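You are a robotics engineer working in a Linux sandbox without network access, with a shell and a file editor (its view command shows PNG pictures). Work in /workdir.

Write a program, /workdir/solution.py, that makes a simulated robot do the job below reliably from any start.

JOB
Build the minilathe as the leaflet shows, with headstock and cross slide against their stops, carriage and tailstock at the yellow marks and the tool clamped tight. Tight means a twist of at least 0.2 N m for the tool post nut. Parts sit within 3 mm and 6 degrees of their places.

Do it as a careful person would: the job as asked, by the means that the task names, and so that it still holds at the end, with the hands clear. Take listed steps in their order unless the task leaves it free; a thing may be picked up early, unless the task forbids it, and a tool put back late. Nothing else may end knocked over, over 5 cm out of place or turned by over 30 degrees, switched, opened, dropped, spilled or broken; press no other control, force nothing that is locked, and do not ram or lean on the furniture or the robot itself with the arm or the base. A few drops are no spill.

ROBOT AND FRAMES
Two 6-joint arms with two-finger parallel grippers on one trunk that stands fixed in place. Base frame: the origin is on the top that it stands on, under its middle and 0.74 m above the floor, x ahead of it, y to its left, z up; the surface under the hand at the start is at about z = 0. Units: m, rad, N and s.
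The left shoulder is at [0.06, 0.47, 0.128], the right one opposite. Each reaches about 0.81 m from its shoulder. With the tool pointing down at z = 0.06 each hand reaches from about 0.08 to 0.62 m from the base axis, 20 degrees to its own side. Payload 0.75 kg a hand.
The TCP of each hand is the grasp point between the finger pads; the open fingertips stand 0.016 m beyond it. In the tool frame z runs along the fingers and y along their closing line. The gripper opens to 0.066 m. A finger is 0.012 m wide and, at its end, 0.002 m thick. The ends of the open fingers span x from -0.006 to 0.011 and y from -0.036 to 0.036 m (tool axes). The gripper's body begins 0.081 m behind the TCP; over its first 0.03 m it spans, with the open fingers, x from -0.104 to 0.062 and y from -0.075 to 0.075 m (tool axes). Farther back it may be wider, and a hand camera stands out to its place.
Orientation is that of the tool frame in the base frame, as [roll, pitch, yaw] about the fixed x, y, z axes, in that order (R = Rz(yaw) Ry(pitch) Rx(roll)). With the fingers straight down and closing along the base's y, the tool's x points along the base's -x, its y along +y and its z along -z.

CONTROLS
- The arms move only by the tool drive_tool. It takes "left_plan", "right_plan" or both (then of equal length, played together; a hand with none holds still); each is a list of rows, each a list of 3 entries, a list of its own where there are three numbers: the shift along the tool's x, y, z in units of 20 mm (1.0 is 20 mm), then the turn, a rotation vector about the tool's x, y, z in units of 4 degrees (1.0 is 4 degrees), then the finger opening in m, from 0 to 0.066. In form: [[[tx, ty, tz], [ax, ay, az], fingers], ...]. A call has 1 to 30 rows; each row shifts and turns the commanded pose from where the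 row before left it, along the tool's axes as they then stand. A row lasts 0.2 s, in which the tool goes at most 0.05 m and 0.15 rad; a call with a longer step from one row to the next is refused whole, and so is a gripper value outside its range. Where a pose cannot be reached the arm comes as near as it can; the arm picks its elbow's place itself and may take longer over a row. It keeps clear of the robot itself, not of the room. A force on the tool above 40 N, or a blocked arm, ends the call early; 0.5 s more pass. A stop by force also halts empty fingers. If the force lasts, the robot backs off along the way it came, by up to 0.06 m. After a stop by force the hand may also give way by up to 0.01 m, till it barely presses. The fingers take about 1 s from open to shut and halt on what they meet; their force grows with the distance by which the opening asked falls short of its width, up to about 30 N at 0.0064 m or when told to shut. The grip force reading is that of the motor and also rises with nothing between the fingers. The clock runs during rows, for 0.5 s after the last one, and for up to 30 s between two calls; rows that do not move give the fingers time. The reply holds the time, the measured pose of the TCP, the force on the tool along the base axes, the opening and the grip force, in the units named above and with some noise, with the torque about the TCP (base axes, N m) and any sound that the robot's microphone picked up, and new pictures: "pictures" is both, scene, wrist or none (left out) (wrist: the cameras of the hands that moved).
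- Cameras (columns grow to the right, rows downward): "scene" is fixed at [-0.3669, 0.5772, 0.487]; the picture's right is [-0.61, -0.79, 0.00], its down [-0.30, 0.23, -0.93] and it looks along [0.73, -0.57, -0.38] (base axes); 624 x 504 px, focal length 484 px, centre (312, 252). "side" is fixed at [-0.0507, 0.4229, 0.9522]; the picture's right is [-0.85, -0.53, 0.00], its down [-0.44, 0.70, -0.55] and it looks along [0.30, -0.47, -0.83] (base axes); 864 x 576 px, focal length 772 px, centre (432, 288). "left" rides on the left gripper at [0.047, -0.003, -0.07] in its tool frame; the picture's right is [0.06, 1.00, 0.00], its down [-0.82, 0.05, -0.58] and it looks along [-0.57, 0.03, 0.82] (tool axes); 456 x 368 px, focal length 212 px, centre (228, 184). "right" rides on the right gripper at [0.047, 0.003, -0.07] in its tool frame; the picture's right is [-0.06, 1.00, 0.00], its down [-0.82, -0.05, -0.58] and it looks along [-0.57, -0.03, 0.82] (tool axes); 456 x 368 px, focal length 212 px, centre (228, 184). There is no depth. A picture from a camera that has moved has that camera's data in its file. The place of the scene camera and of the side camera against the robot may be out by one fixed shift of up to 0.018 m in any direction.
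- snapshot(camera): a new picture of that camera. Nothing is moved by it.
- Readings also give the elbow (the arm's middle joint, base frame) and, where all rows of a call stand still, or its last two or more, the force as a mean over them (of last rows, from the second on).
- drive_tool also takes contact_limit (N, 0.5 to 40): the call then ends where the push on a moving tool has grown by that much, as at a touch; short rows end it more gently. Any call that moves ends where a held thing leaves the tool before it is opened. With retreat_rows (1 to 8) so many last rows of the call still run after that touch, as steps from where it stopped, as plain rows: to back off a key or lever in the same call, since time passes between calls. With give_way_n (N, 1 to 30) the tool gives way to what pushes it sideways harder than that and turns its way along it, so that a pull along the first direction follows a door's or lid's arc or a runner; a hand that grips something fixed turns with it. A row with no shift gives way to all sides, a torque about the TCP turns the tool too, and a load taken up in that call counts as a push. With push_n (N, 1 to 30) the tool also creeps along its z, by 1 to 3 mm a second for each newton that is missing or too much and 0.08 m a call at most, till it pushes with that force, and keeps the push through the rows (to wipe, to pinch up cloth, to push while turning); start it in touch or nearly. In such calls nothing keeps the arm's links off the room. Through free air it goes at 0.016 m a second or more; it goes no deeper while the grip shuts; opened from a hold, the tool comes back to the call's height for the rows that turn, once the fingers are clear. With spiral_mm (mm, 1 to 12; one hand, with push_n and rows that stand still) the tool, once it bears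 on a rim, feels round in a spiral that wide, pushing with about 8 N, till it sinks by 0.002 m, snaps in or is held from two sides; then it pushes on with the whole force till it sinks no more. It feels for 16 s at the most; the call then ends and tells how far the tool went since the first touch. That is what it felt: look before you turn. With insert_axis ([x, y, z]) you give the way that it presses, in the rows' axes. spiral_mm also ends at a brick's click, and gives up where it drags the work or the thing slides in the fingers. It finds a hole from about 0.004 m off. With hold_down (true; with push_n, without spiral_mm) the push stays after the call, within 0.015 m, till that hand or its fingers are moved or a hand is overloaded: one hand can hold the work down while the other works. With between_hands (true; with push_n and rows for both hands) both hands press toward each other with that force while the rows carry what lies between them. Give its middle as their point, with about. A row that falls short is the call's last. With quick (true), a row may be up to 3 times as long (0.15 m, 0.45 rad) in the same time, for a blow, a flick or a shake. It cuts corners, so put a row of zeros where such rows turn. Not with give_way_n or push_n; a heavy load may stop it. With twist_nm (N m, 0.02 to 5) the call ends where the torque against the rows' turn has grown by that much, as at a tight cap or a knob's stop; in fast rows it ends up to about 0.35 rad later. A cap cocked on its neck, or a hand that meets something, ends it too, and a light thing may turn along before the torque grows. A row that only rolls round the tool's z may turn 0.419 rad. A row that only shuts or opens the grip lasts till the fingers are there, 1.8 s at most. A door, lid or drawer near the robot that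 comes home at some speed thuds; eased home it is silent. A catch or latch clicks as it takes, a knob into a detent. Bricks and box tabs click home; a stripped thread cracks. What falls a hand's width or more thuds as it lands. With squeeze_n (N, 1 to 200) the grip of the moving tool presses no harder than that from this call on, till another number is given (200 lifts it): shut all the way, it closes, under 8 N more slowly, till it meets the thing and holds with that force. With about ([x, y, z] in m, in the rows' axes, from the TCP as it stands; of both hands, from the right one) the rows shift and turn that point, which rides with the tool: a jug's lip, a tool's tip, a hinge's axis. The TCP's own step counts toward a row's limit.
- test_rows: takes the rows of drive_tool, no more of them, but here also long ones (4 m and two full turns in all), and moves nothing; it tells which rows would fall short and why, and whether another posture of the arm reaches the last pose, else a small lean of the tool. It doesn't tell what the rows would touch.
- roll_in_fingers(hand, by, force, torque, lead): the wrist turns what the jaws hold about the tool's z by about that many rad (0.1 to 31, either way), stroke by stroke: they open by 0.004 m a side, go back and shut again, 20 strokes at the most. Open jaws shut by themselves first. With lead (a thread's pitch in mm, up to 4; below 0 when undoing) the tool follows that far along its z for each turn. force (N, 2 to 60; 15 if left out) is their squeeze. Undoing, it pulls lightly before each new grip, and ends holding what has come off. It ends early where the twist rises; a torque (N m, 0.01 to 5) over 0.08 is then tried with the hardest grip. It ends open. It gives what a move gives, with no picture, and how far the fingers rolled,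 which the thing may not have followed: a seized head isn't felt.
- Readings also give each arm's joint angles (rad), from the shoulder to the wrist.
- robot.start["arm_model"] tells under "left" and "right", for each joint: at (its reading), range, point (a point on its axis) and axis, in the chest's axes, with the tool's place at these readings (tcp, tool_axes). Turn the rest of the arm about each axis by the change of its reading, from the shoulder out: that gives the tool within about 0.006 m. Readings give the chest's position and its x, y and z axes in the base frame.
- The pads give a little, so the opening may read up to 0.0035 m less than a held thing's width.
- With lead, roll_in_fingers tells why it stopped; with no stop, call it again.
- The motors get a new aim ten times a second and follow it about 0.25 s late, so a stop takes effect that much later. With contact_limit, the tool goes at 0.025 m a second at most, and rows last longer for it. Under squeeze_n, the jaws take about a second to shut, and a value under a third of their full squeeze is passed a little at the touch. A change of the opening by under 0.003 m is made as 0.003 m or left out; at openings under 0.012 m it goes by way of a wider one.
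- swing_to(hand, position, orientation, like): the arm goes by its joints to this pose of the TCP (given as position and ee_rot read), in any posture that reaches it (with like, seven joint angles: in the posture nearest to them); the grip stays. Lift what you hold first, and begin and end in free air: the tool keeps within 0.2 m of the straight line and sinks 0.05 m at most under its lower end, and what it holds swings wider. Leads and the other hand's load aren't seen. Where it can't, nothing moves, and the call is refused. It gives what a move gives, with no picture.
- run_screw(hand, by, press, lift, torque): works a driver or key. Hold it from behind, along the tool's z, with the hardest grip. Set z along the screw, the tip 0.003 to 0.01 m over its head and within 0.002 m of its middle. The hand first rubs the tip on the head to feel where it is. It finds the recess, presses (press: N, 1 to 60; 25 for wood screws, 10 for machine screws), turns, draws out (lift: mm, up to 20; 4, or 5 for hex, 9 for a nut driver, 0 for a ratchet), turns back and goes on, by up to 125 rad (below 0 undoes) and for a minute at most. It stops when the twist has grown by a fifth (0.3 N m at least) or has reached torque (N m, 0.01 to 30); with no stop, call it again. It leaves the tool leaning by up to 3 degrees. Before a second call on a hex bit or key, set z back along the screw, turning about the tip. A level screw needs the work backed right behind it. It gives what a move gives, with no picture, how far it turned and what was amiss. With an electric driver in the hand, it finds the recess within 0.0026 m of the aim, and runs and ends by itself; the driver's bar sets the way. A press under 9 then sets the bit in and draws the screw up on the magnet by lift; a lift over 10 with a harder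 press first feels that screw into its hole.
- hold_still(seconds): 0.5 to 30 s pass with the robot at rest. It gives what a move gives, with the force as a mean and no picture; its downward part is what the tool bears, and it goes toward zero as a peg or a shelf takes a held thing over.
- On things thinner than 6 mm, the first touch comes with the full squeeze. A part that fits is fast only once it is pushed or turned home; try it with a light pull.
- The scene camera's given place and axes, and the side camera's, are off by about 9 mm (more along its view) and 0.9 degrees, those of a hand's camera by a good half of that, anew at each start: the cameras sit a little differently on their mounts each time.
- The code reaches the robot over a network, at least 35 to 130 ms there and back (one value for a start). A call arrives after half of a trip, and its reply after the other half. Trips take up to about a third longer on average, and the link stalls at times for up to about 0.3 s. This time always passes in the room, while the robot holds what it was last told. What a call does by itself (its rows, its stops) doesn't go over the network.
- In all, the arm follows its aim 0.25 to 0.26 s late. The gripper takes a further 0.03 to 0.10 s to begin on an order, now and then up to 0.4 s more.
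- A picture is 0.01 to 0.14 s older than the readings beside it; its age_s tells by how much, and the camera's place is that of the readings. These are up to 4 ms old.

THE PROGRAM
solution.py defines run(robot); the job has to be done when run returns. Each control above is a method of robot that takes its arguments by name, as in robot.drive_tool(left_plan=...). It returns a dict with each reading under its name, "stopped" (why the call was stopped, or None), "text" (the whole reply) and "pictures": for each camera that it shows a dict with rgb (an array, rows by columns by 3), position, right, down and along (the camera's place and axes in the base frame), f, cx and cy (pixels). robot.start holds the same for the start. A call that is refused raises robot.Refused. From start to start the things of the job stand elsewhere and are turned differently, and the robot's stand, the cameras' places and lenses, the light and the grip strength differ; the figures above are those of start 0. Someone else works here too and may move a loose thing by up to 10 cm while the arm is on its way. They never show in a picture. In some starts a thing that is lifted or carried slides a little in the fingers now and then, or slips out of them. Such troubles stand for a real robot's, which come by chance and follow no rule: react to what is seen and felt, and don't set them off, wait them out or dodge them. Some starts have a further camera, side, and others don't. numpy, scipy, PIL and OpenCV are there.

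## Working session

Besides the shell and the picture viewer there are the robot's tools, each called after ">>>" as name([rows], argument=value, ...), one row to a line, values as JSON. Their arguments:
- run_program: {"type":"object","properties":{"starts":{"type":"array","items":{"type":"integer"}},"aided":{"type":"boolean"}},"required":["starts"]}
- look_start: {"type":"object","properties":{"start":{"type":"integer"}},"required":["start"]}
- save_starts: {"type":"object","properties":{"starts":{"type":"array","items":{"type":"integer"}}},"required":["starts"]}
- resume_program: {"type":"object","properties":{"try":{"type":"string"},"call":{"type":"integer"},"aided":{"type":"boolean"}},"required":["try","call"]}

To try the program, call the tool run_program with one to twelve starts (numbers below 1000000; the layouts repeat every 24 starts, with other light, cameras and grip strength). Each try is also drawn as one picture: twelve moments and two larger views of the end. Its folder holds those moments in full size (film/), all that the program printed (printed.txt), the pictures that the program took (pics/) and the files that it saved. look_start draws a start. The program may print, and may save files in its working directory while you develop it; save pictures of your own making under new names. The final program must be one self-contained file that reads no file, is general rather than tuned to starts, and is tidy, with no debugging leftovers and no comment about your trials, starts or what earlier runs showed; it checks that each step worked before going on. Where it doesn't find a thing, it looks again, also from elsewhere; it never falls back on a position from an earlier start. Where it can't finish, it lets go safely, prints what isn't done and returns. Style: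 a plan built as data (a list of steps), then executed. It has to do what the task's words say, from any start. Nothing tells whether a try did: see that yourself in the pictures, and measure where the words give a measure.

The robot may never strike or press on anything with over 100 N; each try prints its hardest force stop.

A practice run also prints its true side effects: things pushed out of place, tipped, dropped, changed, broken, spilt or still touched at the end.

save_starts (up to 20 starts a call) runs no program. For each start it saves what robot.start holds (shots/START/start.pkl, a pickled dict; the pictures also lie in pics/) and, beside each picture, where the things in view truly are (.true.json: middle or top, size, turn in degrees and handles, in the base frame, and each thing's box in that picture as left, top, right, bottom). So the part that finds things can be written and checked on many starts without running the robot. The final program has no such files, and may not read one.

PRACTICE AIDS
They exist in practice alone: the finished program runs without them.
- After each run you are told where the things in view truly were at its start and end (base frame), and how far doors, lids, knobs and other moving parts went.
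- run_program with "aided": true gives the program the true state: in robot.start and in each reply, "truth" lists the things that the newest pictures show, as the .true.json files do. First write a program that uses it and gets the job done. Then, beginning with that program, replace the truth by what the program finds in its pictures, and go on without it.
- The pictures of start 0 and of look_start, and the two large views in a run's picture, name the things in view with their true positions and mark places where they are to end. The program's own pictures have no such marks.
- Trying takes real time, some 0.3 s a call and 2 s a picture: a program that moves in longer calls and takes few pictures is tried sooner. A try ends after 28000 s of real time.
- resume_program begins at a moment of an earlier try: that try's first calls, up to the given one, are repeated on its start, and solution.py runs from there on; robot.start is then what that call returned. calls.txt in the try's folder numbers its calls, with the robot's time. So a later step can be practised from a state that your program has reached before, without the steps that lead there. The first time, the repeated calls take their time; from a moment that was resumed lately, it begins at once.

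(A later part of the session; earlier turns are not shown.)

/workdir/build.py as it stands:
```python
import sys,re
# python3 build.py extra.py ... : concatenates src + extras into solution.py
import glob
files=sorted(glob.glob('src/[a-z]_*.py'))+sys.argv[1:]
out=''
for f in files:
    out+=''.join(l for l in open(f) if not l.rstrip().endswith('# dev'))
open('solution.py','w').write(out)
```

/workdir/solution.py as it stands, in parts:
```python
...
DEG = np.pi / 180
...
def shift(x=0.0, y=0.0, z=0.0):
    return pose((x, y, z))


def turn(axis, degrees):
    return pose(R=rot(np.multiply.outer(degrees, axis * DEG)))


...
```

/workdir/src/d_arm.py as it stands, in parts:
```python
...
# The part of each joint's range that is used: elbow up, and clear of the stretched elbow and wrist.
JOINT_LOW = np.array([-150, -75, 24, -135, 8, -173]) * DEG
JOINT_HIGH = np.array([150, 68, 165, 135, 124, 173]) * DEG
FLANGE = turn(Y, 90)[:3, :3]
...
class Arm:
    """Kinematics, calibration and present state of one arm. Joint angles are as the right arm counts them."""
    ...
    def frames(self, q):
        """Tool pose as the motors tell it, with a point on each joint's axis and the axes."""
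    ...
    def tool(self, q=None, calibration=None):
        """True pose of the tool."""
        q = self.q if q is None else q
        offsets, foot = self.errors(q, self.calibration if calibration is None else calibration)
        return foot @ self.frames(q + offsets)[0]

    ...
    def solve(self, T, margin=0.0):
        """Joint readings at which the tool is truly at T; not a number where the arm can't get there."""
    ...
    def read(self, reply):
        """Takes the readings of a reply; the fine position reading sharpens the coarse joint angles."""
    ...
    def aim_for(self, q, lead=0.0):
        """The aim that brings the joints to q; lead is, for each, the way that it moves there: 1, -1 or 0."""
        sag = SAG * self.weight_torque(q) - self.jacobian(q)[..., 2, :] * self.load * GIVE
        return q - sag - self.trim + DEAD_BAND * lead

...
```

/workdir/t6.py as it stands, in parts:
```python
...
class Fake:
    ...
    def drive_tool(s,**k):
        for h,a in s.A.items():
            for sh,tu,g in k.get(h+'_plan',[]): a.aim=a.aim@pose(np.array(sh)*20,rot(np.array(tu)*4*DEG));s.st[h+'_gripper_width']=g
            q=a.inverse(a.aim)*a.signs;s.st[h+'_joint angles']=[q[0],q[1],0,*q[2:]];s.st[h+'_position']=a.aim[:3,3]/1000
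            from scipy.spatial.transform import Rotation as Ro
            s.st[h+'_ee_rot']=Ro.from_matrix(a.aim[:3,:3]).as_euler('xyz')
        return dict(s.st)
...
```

View /workdir/v/a.png

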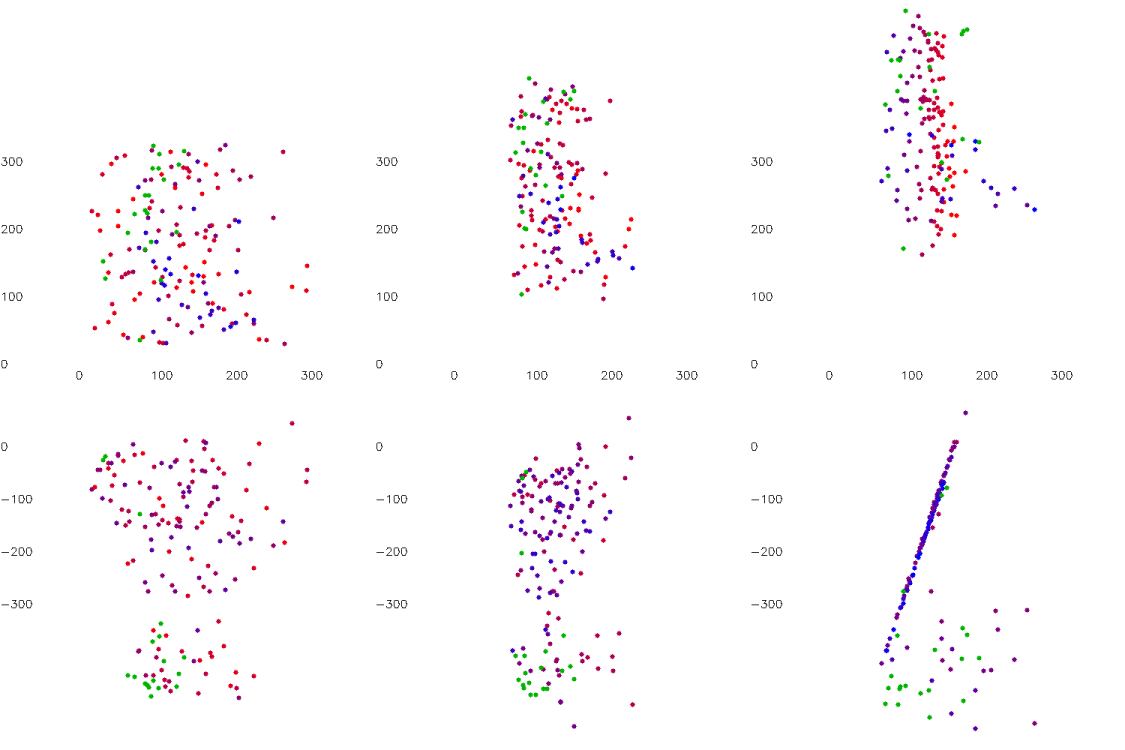

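```bash
cd /workdir
sed -i 's/np.array(\[-150, -75, 24/np.array([-75, -75, 24/; s/np.array(\[150, 68, 165/np.array([75, 68, 165/' src/d_arm.py
cat > exp8.py <<'E'

import pickle
from scipy.spatial.transform import Rotation as Ro
DOWN=turn(Y,180)
def station(a,waist,reach,roll,tilt=15,z=415):
    return a.solve(shift(*a.shoulder[:2])@turn(Z,-a.side*waist)@shift(reach,0,z)@turn(Z,roll)@DOWN@turn(Y,tilt)@shift(0,0,200))
def run(robot):
    A={h:Arm(h,robot.start) for h in('left','right')};LOG=[]
    def go(a,q,pic=None):
        rows,path=a.rows([a.aim_for(q)]*2)
        for i in range(0,len(rows),30): r=robot.drive_tool(**{a.name+'_plan':rows[i:i+30]},**(dict(pictures='wrist') if pic and i+30>=len(rows) else {}))
        a.aim=path[-1];a.read(r)
        if r['stopped'] or 'out of reach' in r['text']: print(r['stopped'],r['text'][-300:]);a.aim=a.q
        if pic: LOG.append(dict(r,hand=a.name))
    for a in A.values():
        U=a.frames(a.aim)[0];robot.swing_to(hand=a.name,position=(U[:3,3]/1000).tolist(),orientation=Ro.from_matrix(U[:3,:3]).as_euler('xyz').tolist())
        go(a,station(a,0,300,0,0,480))
    for h,waists in(('right',(2,24,46,68)),('left',(26,47,68))):
        a=A[h]
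        for k,w in enumerate(waists):
            for reach,roll in((310,165),(310,0),(460,80),(460,-90)) if k%2==0 else((460,-165),(460,0),(310,-80),(310,90)): go(a,station(a,w,reach,roll),True)
        go(a,station(a,0,300,0,0,480))
    pickle.dump((robot.start,LOG),open('log.pkl','wb'))
E
python3 build.py exp8.py; python3 - <<'E'
import pickle
exec(open('/workdir/solution.py').read())
st=pickle.load(open('/workdir/shots/0/start.pkl','rb'))
for h in('left','right'):
  a=Arm(h,st)
  for reach,roll in((310,165),(310,0),(460,80),(460,-90),(460,-165),(460,0),(310,-80),(310,90)): q=station(a,46,reach,roll);print((q/DEG).round(),a.tool(q)[:3,3].round())
E
```

```text
[ -46.   -9.  103.   -4.   72. -164.] [300. 202. 222.]
[-46.  -9. 103.   0. 101.   0.] [239. 284. 222.]
[-46.  21.  64. -15.  98. -82.] [337. 110. 222.]
[-46.  21.  64.  15.  95.  91.] [417. 175. 222.]
[-46.  21.  64.   4.  81. 165.] [424. 113. 222.]
[-46.  21.  64.   0. 110.   0.] [343. 176. 222.]
[-46.  -9. 103.  15.  89.  79.] [306. 289. 222.]
[-46.  -9. 103. -15.  87. -89.] [238. 211. 222.]
[  46.   -9.  103.   -4.   72. -164.] [ 320. -220.  222.]
[ 46.  -9. 103.  -0. 101.  -0.] [ 239. -284.  222.]
[ 46.  21.  64. -15.  98. -82.] [ 410. -181.  222.]
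[46. 21. 64. 15. 95. 91.] [ 342. -103.  222.]
[ 46.  21.  64.   4.  81. 165.] [405. -94. 222.]
[ 46.  21.  64.  -0. 110.  -0.] [ 343. -176.  222.]
[ 46.  -9. 103.  15.  89.  79.] [ 232. -218.  222.]
[ 46.  -9. 103. -15.  87. -89.] [ 312. -283.  222.]
```

>>> run_program(starts=[0,1,2,3,4,5,6,7,8,10,13,17])

```text
start 0: the program ran to its end; ended at 128 s after 34 calls; force stops 0; side effects: none; picture: runs/014_start0/film.png
truly, at the start (base frame, m): lathe bed middle [0.332, -0.104, 0.026], turned -90.0 degrees; headstock middle [0.367, -0.346, 0.05], turned 64.0 degrees; spindle gear middle [0.271, 0.255, 0.033], turned -86.0 degrees; motor unit middle [0.431, 0.109, 0.032], turned -88.0 degrees; gear guard middle [0.384, 0.25, 0.078], turned -93.0 degrees; lathe chuck middle [0.31, 0.191, 0.035], turned -100.0 degrees; carriage middle [0.223, -0.362, 0.029], turned -155.0 degrees; cross slide middle [0.146, 0.173, 0.028], turned -95.0 degrees; tool post middle [0.162, -0.07, 0.006], turned 40.0 degrees; turning tool middle [0.473, -0.154, 0.023], turned -91.0 degrees; clamp ring middle [0.48, -0.065, 0.016], turned -146.0 degrees; tailstock middle [0.42, -0.492, 0.046], turned -89.0 degrees; tail centre middle [0.349, -0.477, 0.028], turned 91.0 degrees; end stop middle [0.321, -0.572, 0.021], turned -117.0 degrees; handwheel middle [0.233, 0.197, 0.029], turned -93.0 degrees; handwheel middle [0.259, -0.445, 0.029], turned -94.0 degrees
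truly, at the end (base frame, m): lathe bed middle [0.332, -0.104, 0.026], turned -90.0 degrees; headstock middle [0.367, -0.346, 0.05], turned 64.0 degrees; spindle gear middle [0.271, 0.255, 0.033], turned -86.0 degrees; motor unit middle [0.431, 0.109, 0.032], turned -88.0 degrees; gear guard middle [0.384, 0.25, 0.078], turned -93.0 degrees; lathe chuck middle [0.31, 0.191, 0.035], turned -100.0 degrees; carriage middle [0.223, -0.362, 0.029], turned -155.0 degrees; cross slide middle [0.146, 0.173, 0.028], turned -95.0 degrees; tool post middle [0.162, -0.07, 0.006], turned 40.0 degrees; turning tool middle [0.473, -0.154, 0.023], turned -91.0 degrees; clamp ring middle [0.48, -0.065, 0.016], turned -146.0 degrees; tailstock middle [0.42, -0.492, 0.046], turned -89.0 degrees; tail centre middle [0.349, -0.477, 0.028], turned 91.0 degrees; end stop middle [0.321, -0.572, 0.021], turned -117.0 degrees; handwheel middle [0.233, 0.197, 0.029], turned -93.0 degrees; handwheel middle [0.259, -0.445, 0.029], turned -94.0 degrees

start 1: the program ran to its end; ended at 130 s after 34 calls; force stops 0; side effects: none; picture: runs/014_start1/film.png
truly, at the start (base frame, m): lathe bed middle [0.332, -0.104, 0.026], turned -90.0 degrees; headstock middle [0.429, -0.351, 0.038], turned 85.0 degrees; spindle gear middle [0.297, 0.25, 0.033], turned -92.0 degrees; motor unit middle [0.467, 0.05, 0.02], turned 115.0 degrees; gear guard middle [0.41, 0.252, 0.078], turned -90.0 degrees; lathe chuck middle [0.339, 0.188, 0.035], turned -91.0 degrees; carriage middle [0.288, -0.371, 0.029], turned -15.0 degrees; cross slide middle [0.287, 0.128, 0.038], turned -90.0 degrees; tool post middle [0.147, 0.026, 0.006], turned -46.0 degrees; turning tool middle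 [0.456, -0.133, 0.023], turned -95.0 degrees; clamp ring middle [0.248, -0.167, 0.004], turned 146.0 degrees; tailstock middle [0.512, -0.509, 0.034], turned -167.0 degrees; tail centre middle [0.315, -0.474, 0.028], turned 105.0 degrees; end stop middle [0.323, -0.612, 0.021], turned -158.0 degrees; handwheel middle [0.262, 0.19, 0.029], turned -90.0 degrees; handwheel middle [0.219, -0.464, 0.029], turned -75.0 degrees
truly, at the end (base frame, m): lathe bed middle [0.332, -0.104, 0.026], turned -90.0 degrees; headstock middle [0.429, -0.351, 0.038], turned 85.0 degrees; spindle gear middle [0.297, 0.25, 0.033], turned -92.0 degrees; motor unit middle [0.467, 0.05, 0.02], turned 115.0 degrees; gear guard middle [0.41, 0.252, 0.078], turned -90.0 degrees; lathe chuck middle [0.339, 0.188, 0.035], turned -91.0 degrees; carriage middle [0.288, -0.371, 0.029], turned -15.0 degrees; cross slide middle [0.287, 0.128, 0.038], turned -90.0 degrees; tool post middle [0.147, 0.026, 0.006], turned -46.0 degrees; turning tool middle [0.456, -0.133, 0.023], turned -95.0 degrees; clamp ring middle [0.248, -0.167, 0.004], turned 146.0 degrees; tailstock middle [0.512, -0.509, 0.034], turned -167.0 degrees; tail centre middle [0.315, -0.474, 0.028], turned 105.0 degrees; end stop middle [0.323, -0.612, 0.021], turned -158.0 degrees; handwheel middle [0.262, 0.19, 0.029], turned -90.0 degrees; handwheel middle [0.219, -0.464, 0.029], turned -75.0 degrees

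start 2: the program ran to its end; ended at 129 s after 34 calls; force stops 0; side effects: none; picture: runs/014_start2/film.png
truly, at the start (base frame, m): lathe bed middle [0.332, -0.104, 0.026], turned -90.0 degrees; headstock middle [0.423, -0.477, 0.05], turned -50.0 degrees; spindle gear middle [0.291, 0.244, 0.033], turned -89.0 degrees; motor unit middle [0.414, 0.165, 0.032], turned 37.0 degrees; gear guard middle [0.404, 0.239, 0.078], turned -93.0 degrees; lathe chuck middle [0.329, 0.18, 0.035], turned -98.0 degrees; carriage middle [0.233, -0.345, 0.022], turned 88.0 degrees; cross slide middle [0.274, 0.123, 0.038], turned -93.0 degrees; tool post middle [0.166, -0.204, 0.006], turned 161.0 degrees; turning tool middle [0.463, -0.177, 0.023], turned -87.0 degrees; clamp ring middle [0.243, -0.139, 0.004], turned 149.0 degrees; tailstock middle [0.332, -0.599, 0.034], turned 141.0 degrees; tail centre middle [0.352, -0.51, 0.028], turned 89.0 degrees; end stop middle [0.193, -0.546, 0.021], turned 12.0 degrees; handwheel middle [0.253, 0.186, 0.029], turned -93.0 degrees; handwheel middle [0.262, -0.476, 0.029], turned -98.0 degrees
truly, at the end (base frame, m): lathe bed middle [0.332, -0.104, 0.026], turned -90.0 degrees; headstock middle [0.423, -0.477, 0.05], turned -50.0 degrees; spindle gear middle [0.291, 0.244, 0.033], turned -89.0 degrees; motor unit middle [0.414, 0.165, 0.032], turned 37.0 degrees; gear guard middle [0.404, 0.239, 0.078], turned -93.0 degrees; lathe chuck middle [0.329, 0.18, 0.035], turned -98.0 degrees; carriage middle [0.233, -0.345, 0.022], turned 88.0 degrees; cross slide middle [0.274, 0.123, 0.038], turned -93.0 degrees; tool post middle [0.166, -0.204, 0.006], turned 161.0 degrees; turning tool middle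 [0.463, -0.177, 0.023], turned -87.0 degrees; clamp ring middle [0.243, -0.139, 0.004], turned 149.0 degrees; tailstock middle [0.332, -0.599, 0.034], turned 141.0 degrees; tail centre middle [0.352, -0.51, 0.028], turned 89.0 degrees; end stop middle [0.193, -0.546, 0.021], turned 12.0 degrees; handwheel middle [0.253, 0.186, 0.029], turned -93.0 degrees; handwheel middle [0.262, -0.476, 0.029], turned -98.0 degrees

start 3: the program ran to its end; ended at 130 s after 34 calls; force stops 0; side effects: none; picture: runs/014_start3/film.png
truly, at the start (base frame, m): lathe bed middle [0.332, -0.154, 0.026], turned -90.0 degrees; headstock middle [0.465, -0.46, 0.038], turned 3.0 degrees; spindle gear middle [0.254, 0.21, 0.033], turned -89.0 degrees; motor unit middle [0.444, 0.128, 0.028], turned 38.0 degrees; gear guard middle [0.367, 0.213, 0.078], turned -89.0 degrees; lathe chuck middle [0.297, 0.149, 0.035], turned -92.0 degrees; carriage middle [0.333, -0.48, 0.029], turned 2.0 degrees; cross slide middle [0.193, 0.043, 0.038], turned 2.0 degrees; tool post middle [0.445, 0.011, 0.006], turned 139.0 degrees; turning tool middle [0.474, -0.175, 0.023], turned -93.0 degrees; clamp ring middle [0.233, -0.063, 0.004], turned -4.0 degrees; tailstock middle [0.54, -0.572, 0.03], turned 173.0 degrees; tail centre middle [0.355, -0.568, 0.028], turned 106.0 degrees; end stop middle [0.417, -0.638, 0.013], turned -74.0 degrees; handwheel middle [0.22, 0.15, 0.029], turned -89.0 degrees; handwheel middle [0.259, -0.561, 0.029], turned -80.0 degrees
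truly, at the end (base frame, m): lathe bed middle [0.332, -0.154, 0.026], turned -90.0 degrees; headstock middle [0.465, -0.46, 0.038], turned 3.0 degrees; spindle gear middle [0.254, 0.21, 0.033], turned -89.0 degrees; motor unit middle [0.444, 0.128, 0.028], turned 38.0 degrees; gear guard middle [0.367, 0.213, 0.078], turned -89.0 degrees; lathe chuck middle [0.297, 0.149, 0.035], turned -92.0 degrees; carriage middle [0.333, -0.48, 0.029], turned 2.0 degrees; cross slide middle [0.193, 0.043, 0.038], turned 2.0 degrees; tool post middle [0.445, 0.011, 0.006], turned 139.0 degrees; turning tool middle [0.474, -0.175, 0.023], turned -93.0 degrees; clamp ring middle [0.233, -0.063, 0.004], turned -4.0 degrees; tailstock middle [0.54, -0.572, 0.03], turned 173.0 degrees; tail centre middle [0.355, -0.568, 0.028], turned 106.0 degrees; end stop middle [0.417, -0.638, 0.013], turned -74.0 degrees; handwheel middle [0.22, 0.15, 0.029], turned -89.0 degrees; handwheel middle [0.259, -0.561, 0.029], turned -80.0 degrees

start 4: the program ran to its end; ended at 132 s after 34 calls; force stops 0; side effects: none; picture: runs/014_start4/film.png
truly, at the start (base frame, m): lathe bed middle [0.168, -0.266, 0.026], turned 178.0 degrees; headstock middle [0.538, -0.405, 0.038], turned -170.0 degrees; spindle gear middle [0.191, 0.225, 0.033], turned -97.0 degrees; motor unit middle [0.315, 0.034, 0.027], turned 61.0 degrees; gear guard middle [0.304, 0.214, 0.078], turned -97.0 degrees; lathe chuck middle [0.226, 0.159, 0.035], turned -99.0 degrees; carriage middle [0.275, -0.407, 0.029], turned -90.0 degrees; cross slide middle [0.105, 0.11, 0.038], turned 97.0 degrees; tool post middle [0.155, -0.087, 0.006], turned -53.0 degrees; turning tool middle [0.441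, -0.103, 0.023], turned -83.0 degrees; clamp ring middle [0.414, -0.292, 0.004], turned 7.0 degrees; tailstock middle [0.381, -0.447, 0.046], turned 151.0 degrees; tail centre middle [0.325, -0.504, 0.028], turned 90.0 degrees; end stop middle [0.384, -0.591, 0.021], turned -73.0 degrees; handwheel middle [0.15, 0.17, 0.029], turned -97.0 degrees; handwheel middle [0.235, -0.471, 0.029], turned -94.0 degrees
truly, at the end (base frame, m): lathe bed middle [0.168, -0.266, 0.026], turned 178.0 degrees; headstock middle [0.538, -0.405, 0.038], turned -170.0 degrees; spindle gear middle [0.191, 0.225, 0.033], turned -97.0 degrees; motor unit middle [0.315, 0.034, 0.027], turned 61.0 degrees; gear guard middle [0.304, 0.214, 0.078], turned -97.0 degrees; lathe chuck middle [0.226, 0.159, 0.035], turned -99.0 degrees; carriage middle [0.275, -0.407, 0.029], turned -90.0 degrees; cross slide middle [0.105, 0.11, 0.038], turned 97.0 degrees; tool post middle [0.155, -0.087, 0.006], turned -53.0 degrees; turning tool middle [0.441, -0.103, 0.023], turned -83.0 degrees; clamp ring middle [0.414, -0.292, 0.004], turned 7.0 degrees; tailstock middle [0.381, -0.447, 0.046], turned 151.0 degrees; tail centre middle [0.325, -0.504, 0.028], turned 90.0 degrees; end stop middle [0.384, -0.591, 0.021], turned -73.0 degrees; handwheel middle [0.15, 0.17, 0.029], turned -97.0 degrees; handwheel middle [0.235, -0.471, 0.029], turned -94.0 degrees

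start 5: the program ran to its end; ended at 127 s after 34 calls; force stops 0; side effects: none; picture: runs/014_start5/film.png
truly, at the start (base frame, m): lathe bed middle [0.207, -0.229, 0.026], turned -23.0 degrees; headstock middle [0.427, -0.397, 0.051], turned -90.0 degrees; spindle gear middle [0.325, 0.271, 0.033], turned -94.0 degrees; motor unit middle [0.199, 0.187, 0.02], turned -87.0 degrees; gear guard middle [0.438, 0.266, 0.078], turned -94.0 degrees; lathe chuck middle [0.363, 0.207, 0.035], turned -96.0 degrees; carriage middle [0.307, -0.393, 0.029], turned -90.0 degrees; cross slide middle [0.317, 0.082, 0.023], turned -119.0 degrees; tool post middle [0.154, 0.047, 0.006], turned -46.0 degrees; turning tool middle [0.476, -0.153, 0.023], turned -85.0 degrees; clamp ring middle [0.308, 0.011, 0.004], turned 143.0 degrees; tailstock middle [0.498, -0.423, 0.034], turned -89.0 degrees; tail centre middle [0.357, -0.491, 0.028], turned 90.0 degrees; end stop middle [0.401, -0.592, 0.021], turned -150.0 degrees; handwheel middle [0.286, 0.214, 0.029], turned -94.0 degrees; handwheel middle [0.267, -0.457, 0.029], turned -97.0 degrees
truly, at the end (base frame, m): lathe bed middle [0.207, -0.229, 0.026], turned -23.0 degrees; headstock middle [0.427, -0.397, 0.051], turned -90.0 degrees; spindle gear middle [0.325, 0.271, 0.033], turned -94.0 degrees; motor unit middle [0.199, 0.187, 0.02], turned -87.0 degrees; gear guard middle [0.438, 0.266, 0.078], turned -94.0 degrees; lathe chuck middle [0.363, 0.207, 0.035], turned -96.0 degrees; carriage middle [0.307, -0.393, 0.029], turned -90.0 degrees; cross slide middle [0.317, 0.082, 0.023], turned -119.0 degrees; tool post middle [0.154, 0.047, 0.006], turned -46.0 degrees; turning tool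 middle [0.476, -0.153, 0.023], turned -85.0 degrees; clamp ring middle [0.308, 0.011, 0.004], turned 143.0 degrees; tailstock middle [0.498, -0.423, 0.034], turned -89.0 degrees; tail centre middle [0.357, -0.491, 0.028], turned 90.0 degrees; end stop middle [0.401, -0.592, 0.021], turned -150.0 degrees; handwheel middle [0.286, 0.214, 0.029], turned -94.0 degrees; handwheel middle [0.267, -0.457, 0.029], turned -97.0 degrees

start 6: the program ran to its end; ended at 129 s after 34 calls; force stops 0; side effects: none; picture: runs/014_start6/film.png
truly, at the start (base frame, m): lathe bed middle [0.229, -0.166, 0.026], turned 73.0 degrees; headstock middle [0.431, -0.425, 0.038], turned -87.0 degrees; spindle gear middle [0.22, 0.241, 0.033], turned -80.0 degrees; motor unit middle [0.385, 0.157, 0.032], turned -93.0 degrees; gear guard middle [0.333, 0.245, 0.078], turned -89.0 degrees; lathe chuck middle [0.263, 0.18, 0.035], turned -96.0 degrees; carriage middle [0.249, -0.402, 0.029], turned -90.0 degrees; cross slide middle [0.228, 0.054, 0.026], turned -103.0 degrees; tool post middle [0.356, -0.021, 0.006], turned 7.0 degrees; turning tool middle [0.428, -0.096, 0.023], turned -91.0 degrees; clamp ring middle [0.446, -0.28, 0.004], turned -48.0 degrees; tailstock middle [0.452, -0.561, 0.034], turned -97.0 degrees; tail centre middle [0.3, -0.499, 0.028], turned 90.0 degrees; end stop middle [0.348, -0.594, 0.021], turned -108.0 degrees; handwheel middle [0.186, 0.181, 0.029], turned -89.0 degrees; handwheel middle [0.209, -0.466, 0.029], turned -91.0 degrees
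truly, at the end (base frame, m): lathe bed middle [0.229, -0.166, 0.026], turned 73.0 degrees; headstock middle [0.431, -0.425, 0.038], turned -87.0 degrees; spindle gear middle [0.22, 0.241, 0.033], turned -80.0 degrees; motor unit middle [0.385, 0.157, 0.032], turned -93.0 degrees; gear guard middle [0.333, 0.245, 0.078], turned -89.0 degrees; lathe chuck middle [0.263, 0.18, 0.035], turned -96.0 degrees; carriage middle [0.249, -0.402, 0.029], turned -90.0 degrees; cross slide middle [0.228, 0.054, 0.026], turned -103.0 degrees; tool post middle [0.356, -0.021, 0.006], turned 7.0 degrees; turning tool middle [0.428, -0.096, 0.023], turned -91.0 degrees; clamp ring middle [0.446, -0.28, 0.004], turned -48.0 degrees; tailstock middle [0.452, -0.561, 0.034], turned -97.0 degrees; tail centre middle [0.3, -0.499, 0.028], turned 90.0 degrees; end stop middle [0.348, -0.594, 0.021], turned -108.0 degrees; handwheel middle [0.186, 0.181, 0.029], turned -89.0 degrees; handwheel middle [0.209, -0.466, 0.029], turned -91.0 degrees

start 7: the program ran to its end; ended at 130 s after 34 calls; force stops 0; side effects: none; picture: runs/014_start7/film.png
truly, at the start (base frame, m): lathe bed middle [0.294, -0.109, 0.026], turned 92.0 degrees; headstock middle [0.426, -0.427, 0.05], turned -176.0 degrees; spindle gear middle [0.287, 0.245, 0.033], turned -96.0 degrees; motor unit middle [0.185, 0.286, 0.024], turned -13.0 degrees; gear guard middle [0.4, 0.245, 0.078], turned -91.0 degrees; lathe chuck middle [0.327, 0.183, 0.035], turned -92.0 degrees; carriage middle [0.233, -0.356, 0.029], turned -89.0 degrees; cross slide middle [0.159, 0.09, 0.026], turned -20.0 degrees; tool post middle [0.495, -0.312, 0.006], turned -110.0 degrees; turning tool middle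 [0.418, -0.105, 0.023], turned -74.0 degrees; clamp ring middle [0.567, -0.482, 0.004], turned 113.0 degrees; tailstock middle [0.359, -0.585, 0.025], turned 1.0 degrees; tail centre middle [0.335, -0.455, 0.028], turned 84.0 degrees; end stop middle [0.231, -0.602, 0.021], turned -63.0 degrees; handwheel middle [0.25, 0.186, 0.029], turned -91.0 degrees; handwheel middle [0.248, -0.412, 0.029], turned -102.0 degrees
truly, at the end (base frame, m): lathe bed middle [0.294, -0.109, 0.026], turned 92.0 degrees; headstock middle [0.426, -0.427, 0.05], turned -176.0 degrees; spindle gear middle [0.287, 0.245, 0.033], turned -96.0 degrees; motor unit middle [0.185, 0.286, 0.024], turned -13.0 degrees; gear guard middle [0.4, 0.245, 0.078], turned -91.0 degrees; lathe chuck middle [0.327, 0.183, 0.035], turned -92.0 degrees; carriage middle [0.233, -0.356, 0.029], turned -89.0 degrees; cross slide middle [0.159, 0.09, 0.026], turned -20.0 degrees; tool post middle [0.495, -0.312, 0.006], turned -110.0 degrees; turning tool middle [0.418, -0.105, 0.023], turned -74.0 degrees; clamp ring middle [0.567, -0.482, 0.004], turned 113.0 degrees; tailstock middle [0.359, -0.585, 0.025], turned 1.0 degrees; tail centre middle [0.335, -0.455, 0.028], turned 84.0 degrees; end stop middle [0.231, -0.602, 0.021], turned -63.0 degrees; handwheel middle [0.25, 0.186, 0.029], turned -91.0 degrees; handwheel middle [0.248, -0.412, 0.029], turned -102.0 degrees

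start 8: the program ran to its end; ended at 132 s after 34 calls; force stops 0; side effects: none; picture: runs/014_start8/film.png
truly, at the start (base frame, m): lathe bed middle [0.201, -0.153, 0.026], turned -123.0 degrees; headstock middle [0.379, -0.496, 0.05], turned -92.0 degrees; spindle gear middle [0.247, 0.2, 0.033], turned -90.0 degrees; motor unit middle [0.47, 0.094, 0.02], turned 21.0 degrees; gear guard middle [0.36, 0.202, 0.078], turned -90.0 degrees; lathe chuck middle [0.289, 0.138, 0.035], turned -92.0 degrees; carriage middle [0.293, -0.427, 0.029], turned 158.0 degrees; cross slide middle [0.132, 0.081, 0.026], turned 9.0 degrees; tool post middle [0.417, -0.311, 0.018], turned 20.0 degrees; turning tool middle [0.412, -0.216, 0.023], turned -93.0 degrees; clamp ring middle [0.479, -0.466, 0.004], turned -102.0 degrees; tailstock middle [0.356, -0.643, 0.034], turned -48.0 degrees; tail centre middle [0.299, -0.534, 0.028], turned 90.0 degrees; end stop middle [0.19, -0.574, 0.033], turned -173.0 degrees; handwheel middle [0.212, 0.14, 0.029], turned -90.0 degrees; handwheel middle [0.208, -0.501, 0.029], turned -98.0 degrees
truly, at the end (base frame, m): lathe bed middle [0.201, -0.153, 0.026], turned -123.0 degrees; headstock middle [0.379, -0.496, 0.05], turned -92.0 degrees; spindle gear middle [0.247, 0.2, 0.033], turned -90.0 degrees; motor unit middle [0.47, 0.094, 0.02], turned 21.0 degrees; gear guard middle [0.36, 0.202, 0.078], turned -90.0 degrees; lathe chuck middle [0.289, 0.138, 0.035], turned -92.0 degrees; carriage middle [0.293, -0.427, 0.029], turned 158.0 degrees; cross slide middle [0.132, 0.081, 0.026], turned 9.0 degrees; tool post middle [0.417, -0.311, 0.018], turned 20.0 degrees; turning tool middle [0.412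, -0.216, 0.023], turned -93.0 degrees; clamp ring middle [0.479, -0.466, 0.004], turned -102.0 degrees; tailstock middle [0.356, -0.643, 0.034], turned -48.0 degrees; tail centre middle [0.299, -0.534, 0.028], turned 90.0 degrees; end stop middle [0.19, -0.574, 0.033], turned -173.0 degrees; handwheel middle [0.212, 0.14, 0.029], turned -90.0 degrees; handwheel middle [0.208, -0.501, 0.029], turned -98.0 degrees

start 10: the program ran to its end; ended at 131 s after 34 calls; force stops 0; side effects: none; picture: runs/014_start10/film.png
truly, at the start (base frame, m): lathe bed middle [0.354, -0.084, 0.026], turned 91.0 degrees; headstock middle [0.451, -0.284, 0.04], turned -92.0 degrees; spindle gear middle [0.31, 0.266, 0.033], turned -83.0 degrees; motor unit middle [0.464, 0.136, 0.032], turned -77.0 degrees; gear guard middle [0.423, 0.272, 0.078], turned -88.0 degrees; lathe chuck middle [0.354, 0.206, 0.035], turned -93.0 degrees; carriage middle [0.355, -0.33, 0.017], turned -172.0 degrees; cross slide middle [0.236, 0.068, 0.026], turned -178.0 degrees; tool post middle [0.509, -0.171, 0.014], turned 70.0 degrees; turning tool middle [0.474, -0.104, 0.023], turned -97.0 degrees; clamp ring middle [0.255, -0.226, 0.004], turned -120.0 degrees; tailstock middle [0.515, -0.506, 0.034], turned 106.0 degrees; tail centre middle [0.351, -0.49, 0.028], turned 89.0 degrees; end stop middle [0.249, -0.567, 0.007], turned 90.0 degrees; handwheel middle [0.277, 0.205, 0.029], turned -88.0 degrees; handwheel middle [0.262, -0.454, 0.029], turned -90.0 degrees
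truly, at the end (base frame, m): lathe bed middle [0.354, -0.084, 0.026], turned 91.0 degrees; headstock middle [0.451, -0.284, 0.04], turned -92.0 degrees; spindle gear middle [0.31, 0.266, 0.033], turned -83.0 degrees; motor unit middle [0.464, 0.136, 0.032], turned -77.0 degrees; gear guard middle [0.423, 0.272, 0.078], turned -88.0 degrees; lathe chuck middle [0.354, 0.206, 0.035], turned -93.0 degrees; carriage middle [0.355, -0.33, 0.017], turned -172.0 degrees; cross slide middle [0.236, 0.068, 0.026], turned -178.0 degrees; tool post middle [0.509, -0.171, 0.014], turned 70.0 degrees; turning tool middle [0.474, -0.104, 0.023], turned -97.0 degrees; clamp ring middle [0.255, -0.226, 0.004], turned -120.0 degrees; tailstock middle [0.515, -0.506, 0.034], turned 106.0 degrees; tail centre middle [0.351, -0.49, 0.028], turned 89.0 degrees; end stop middle [0.249, -0.567, 0.007], turned 90.0 degrees; handwheel middle [0.277, 0.205, 0.029], turned -88.0 degrees; handwheel middle [0.262, -0.454, 0.029], turned -90.0 degrees

start 13: the program ran to its end; ended at 129 s after 34 calls; force stops 0; side effects: none; picture: runs/014_start13/film.png
truly, at the start (base frame, m): lathe bed middle [0.185, -0.241, 0.026], turned 3.0 degrees; headstock middle [0.544, -0.417, 0.038], turned 157.0 degrees; spindle gear middle [0.319, 0.257, 0.033], turned -90.0 degrees; motor unit middle [0.271, 0.06, 0.02], turned 171.0 degrees; gear guard middle [0.432, 0.261, 0.078], turned -89.0 degrees; lathe chuck middle [0.362, 0.196, 0.035], turned -90.0 degrees; carriage middle [0.398, -0.439, 0.029], turned -137.0 degrees; cross slide middle [0.312, 0.135, 0.038], turned -89.0 degrees; tool post middle [0.384, 0.025, 0.006], turned -147.0 degrees; turning tool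 middle [0.452, -0.143, 0.023], turned -85.0 degrees; clamp ring middle [0.366, -0.056, 0.004], turned 94.0 degrees; tailstock middle [0.456, -0.585, 0.034], turned -137.0 degrees; tail centre middle [0.323, -0.485, 0.028], turned 91.0 degrees; end stop middle [0.271, -0.553, 0.029], turned -177.0 degrees; handwheel middle [0.285, 0.197, 0.029], turned -89.0 degrees; handwheel middle [0.233, -0.452, 0.029], turned -92.0 degrees
truly, at the end (base frame, m): lathe bed middle [0.185, -0.241, 0.026], turned 3.0 degrees; headstock middle [0.544, -0.417, 0.038], turned 157.0 degrees; spindle gear middle [0.319, 0.257, 0.033], turned -90.0 degrees; motor unit middle [0.271, 0.06, 0.02], turned 171.0 degrees; gear guard middle [0.432, 0.261, 0.078], turned -89.0 degrees; lathe chuck middle [0.362, 0.196, 0.035], turned -90.0 degrees; carriage middle [0.398, -0.439, 0.029], turned -137.0 degrees; cross slide middle [0.312, 0.135, 0.038], turned -89.0 degrees; tool post middle [0.384, 0.025, 0.006], turned -147.0 degrees; turning tool middle [0.452, -0.143, 0.023], turned -85.0 degrees; clamp ring middle [0.366, -0.056, 0.004], turned 94.0 degrees; tailstock middle [0.456, -0.585, 0.034], turned -137.0 degrees; tail centre middle [0.323, -0.485, 0.028], turned 91.0 degrees; end stop middle [0.271, -0.553, 0.029], turned -177.0 degrees; handwheel middle [0.285, 0.197, 0.029], turned -89.0 degrees; handwheel middle [0.233, -0.452, 0.029], turned -92.0 degrees

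start 17: the program ran to its end; ended at 130 s after 34 calls; force stops 0; side effects: none; picture: runs/014_start17/film.png
truly, at the start (base frame, m): lathe bed middle [0.212, -0.15, 0.026], turned -84.0 degrees; headstock middle [0.453, -0.351, 0.035], turned -163.0 degrees; spindle gear middle [0.303, 0.206, 0.033], turned -97.0 degrees; motor unit middle [0.211, 0.076, 0.027], turned 77.0 degrees; gear guard middle [0.416, 0.205, 0.078], turned -91.0 degrees; lathe chuck middle [0.343, 0.143, 0.035], turned -91.0 degrees; carriage middle [0.216, -0.369, 0.028], turned 18.0 degrees; cross slide middle [0.344, 0.048, 0.038], turned -44.0 degrees; tool post middle [0.388, -0.111, 0.006], turned -123.0 degrees; turning tool middle [0.467, -0.147, 0.023], turned -93.0 degrees; clamp ring middle [0.374, -0.206, 0.004], turned 131.0 degrees; tailstock middle [0.415, -0.63, 0.034], turned 14.0 degrees; tail centre middle [0.316, -0.506, 0.028], turned 99.0 degrees; end stop middle [0.313, -0.63, 0.021], turned 160.0 degrees; handwheel middle [0.266, 0.147, 0.029], turned -91.0 degrees; handwheel middle [0.222, -0.487, 0.029], turned -78.0 degrees
truly, at the end (base frame, m): lathe bed middle [0.212, -0.15, 0.026], turned -84.0 degrees; headstock middle [0.453, -0.351, 0.035], turned -163.0 degrees; spindle gear middle [0.303, 0.206, 0.033], turned -97.0 degrees; motor unit middle [0.211, 0.076, 0.027], turned 77.0 degrees; gear guard middle [0.416, 0.205, 0.078], turned -91.0 degrees; lathe chuck middle [0.343, 0.143, 0.035], turned -91.0 degrees; carriage middle [0.216, -0.369, 0.028], turned 18.0 degrees; cross slide middle [0.344, 0.048, 0.038], turned -44.0 degrees; tool post middle [0.388, -0.111, 0.006], turned -123.0 degrees; turning tool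 middle [0.467, -0.147, 0.023], turned -93.0 degrees; clamp ring middle [0.374, -0.206, 0.004], turned 131.0 degrees; tailstock middle [0.415, -0.63, 0.034], turned 14.0 degrees; tail centre middle [0.316, -0.506, 0.028], turned 99.0 degrees; end stop middle [0.313, -0.63, 0.021], turned 160.0 degrees; handwheel middle [0.266, 0.147, 0.029], turned -91.0 degrees; handwheel middle [0.222, -0.487, 0.029], turned -78.0 degrees
```

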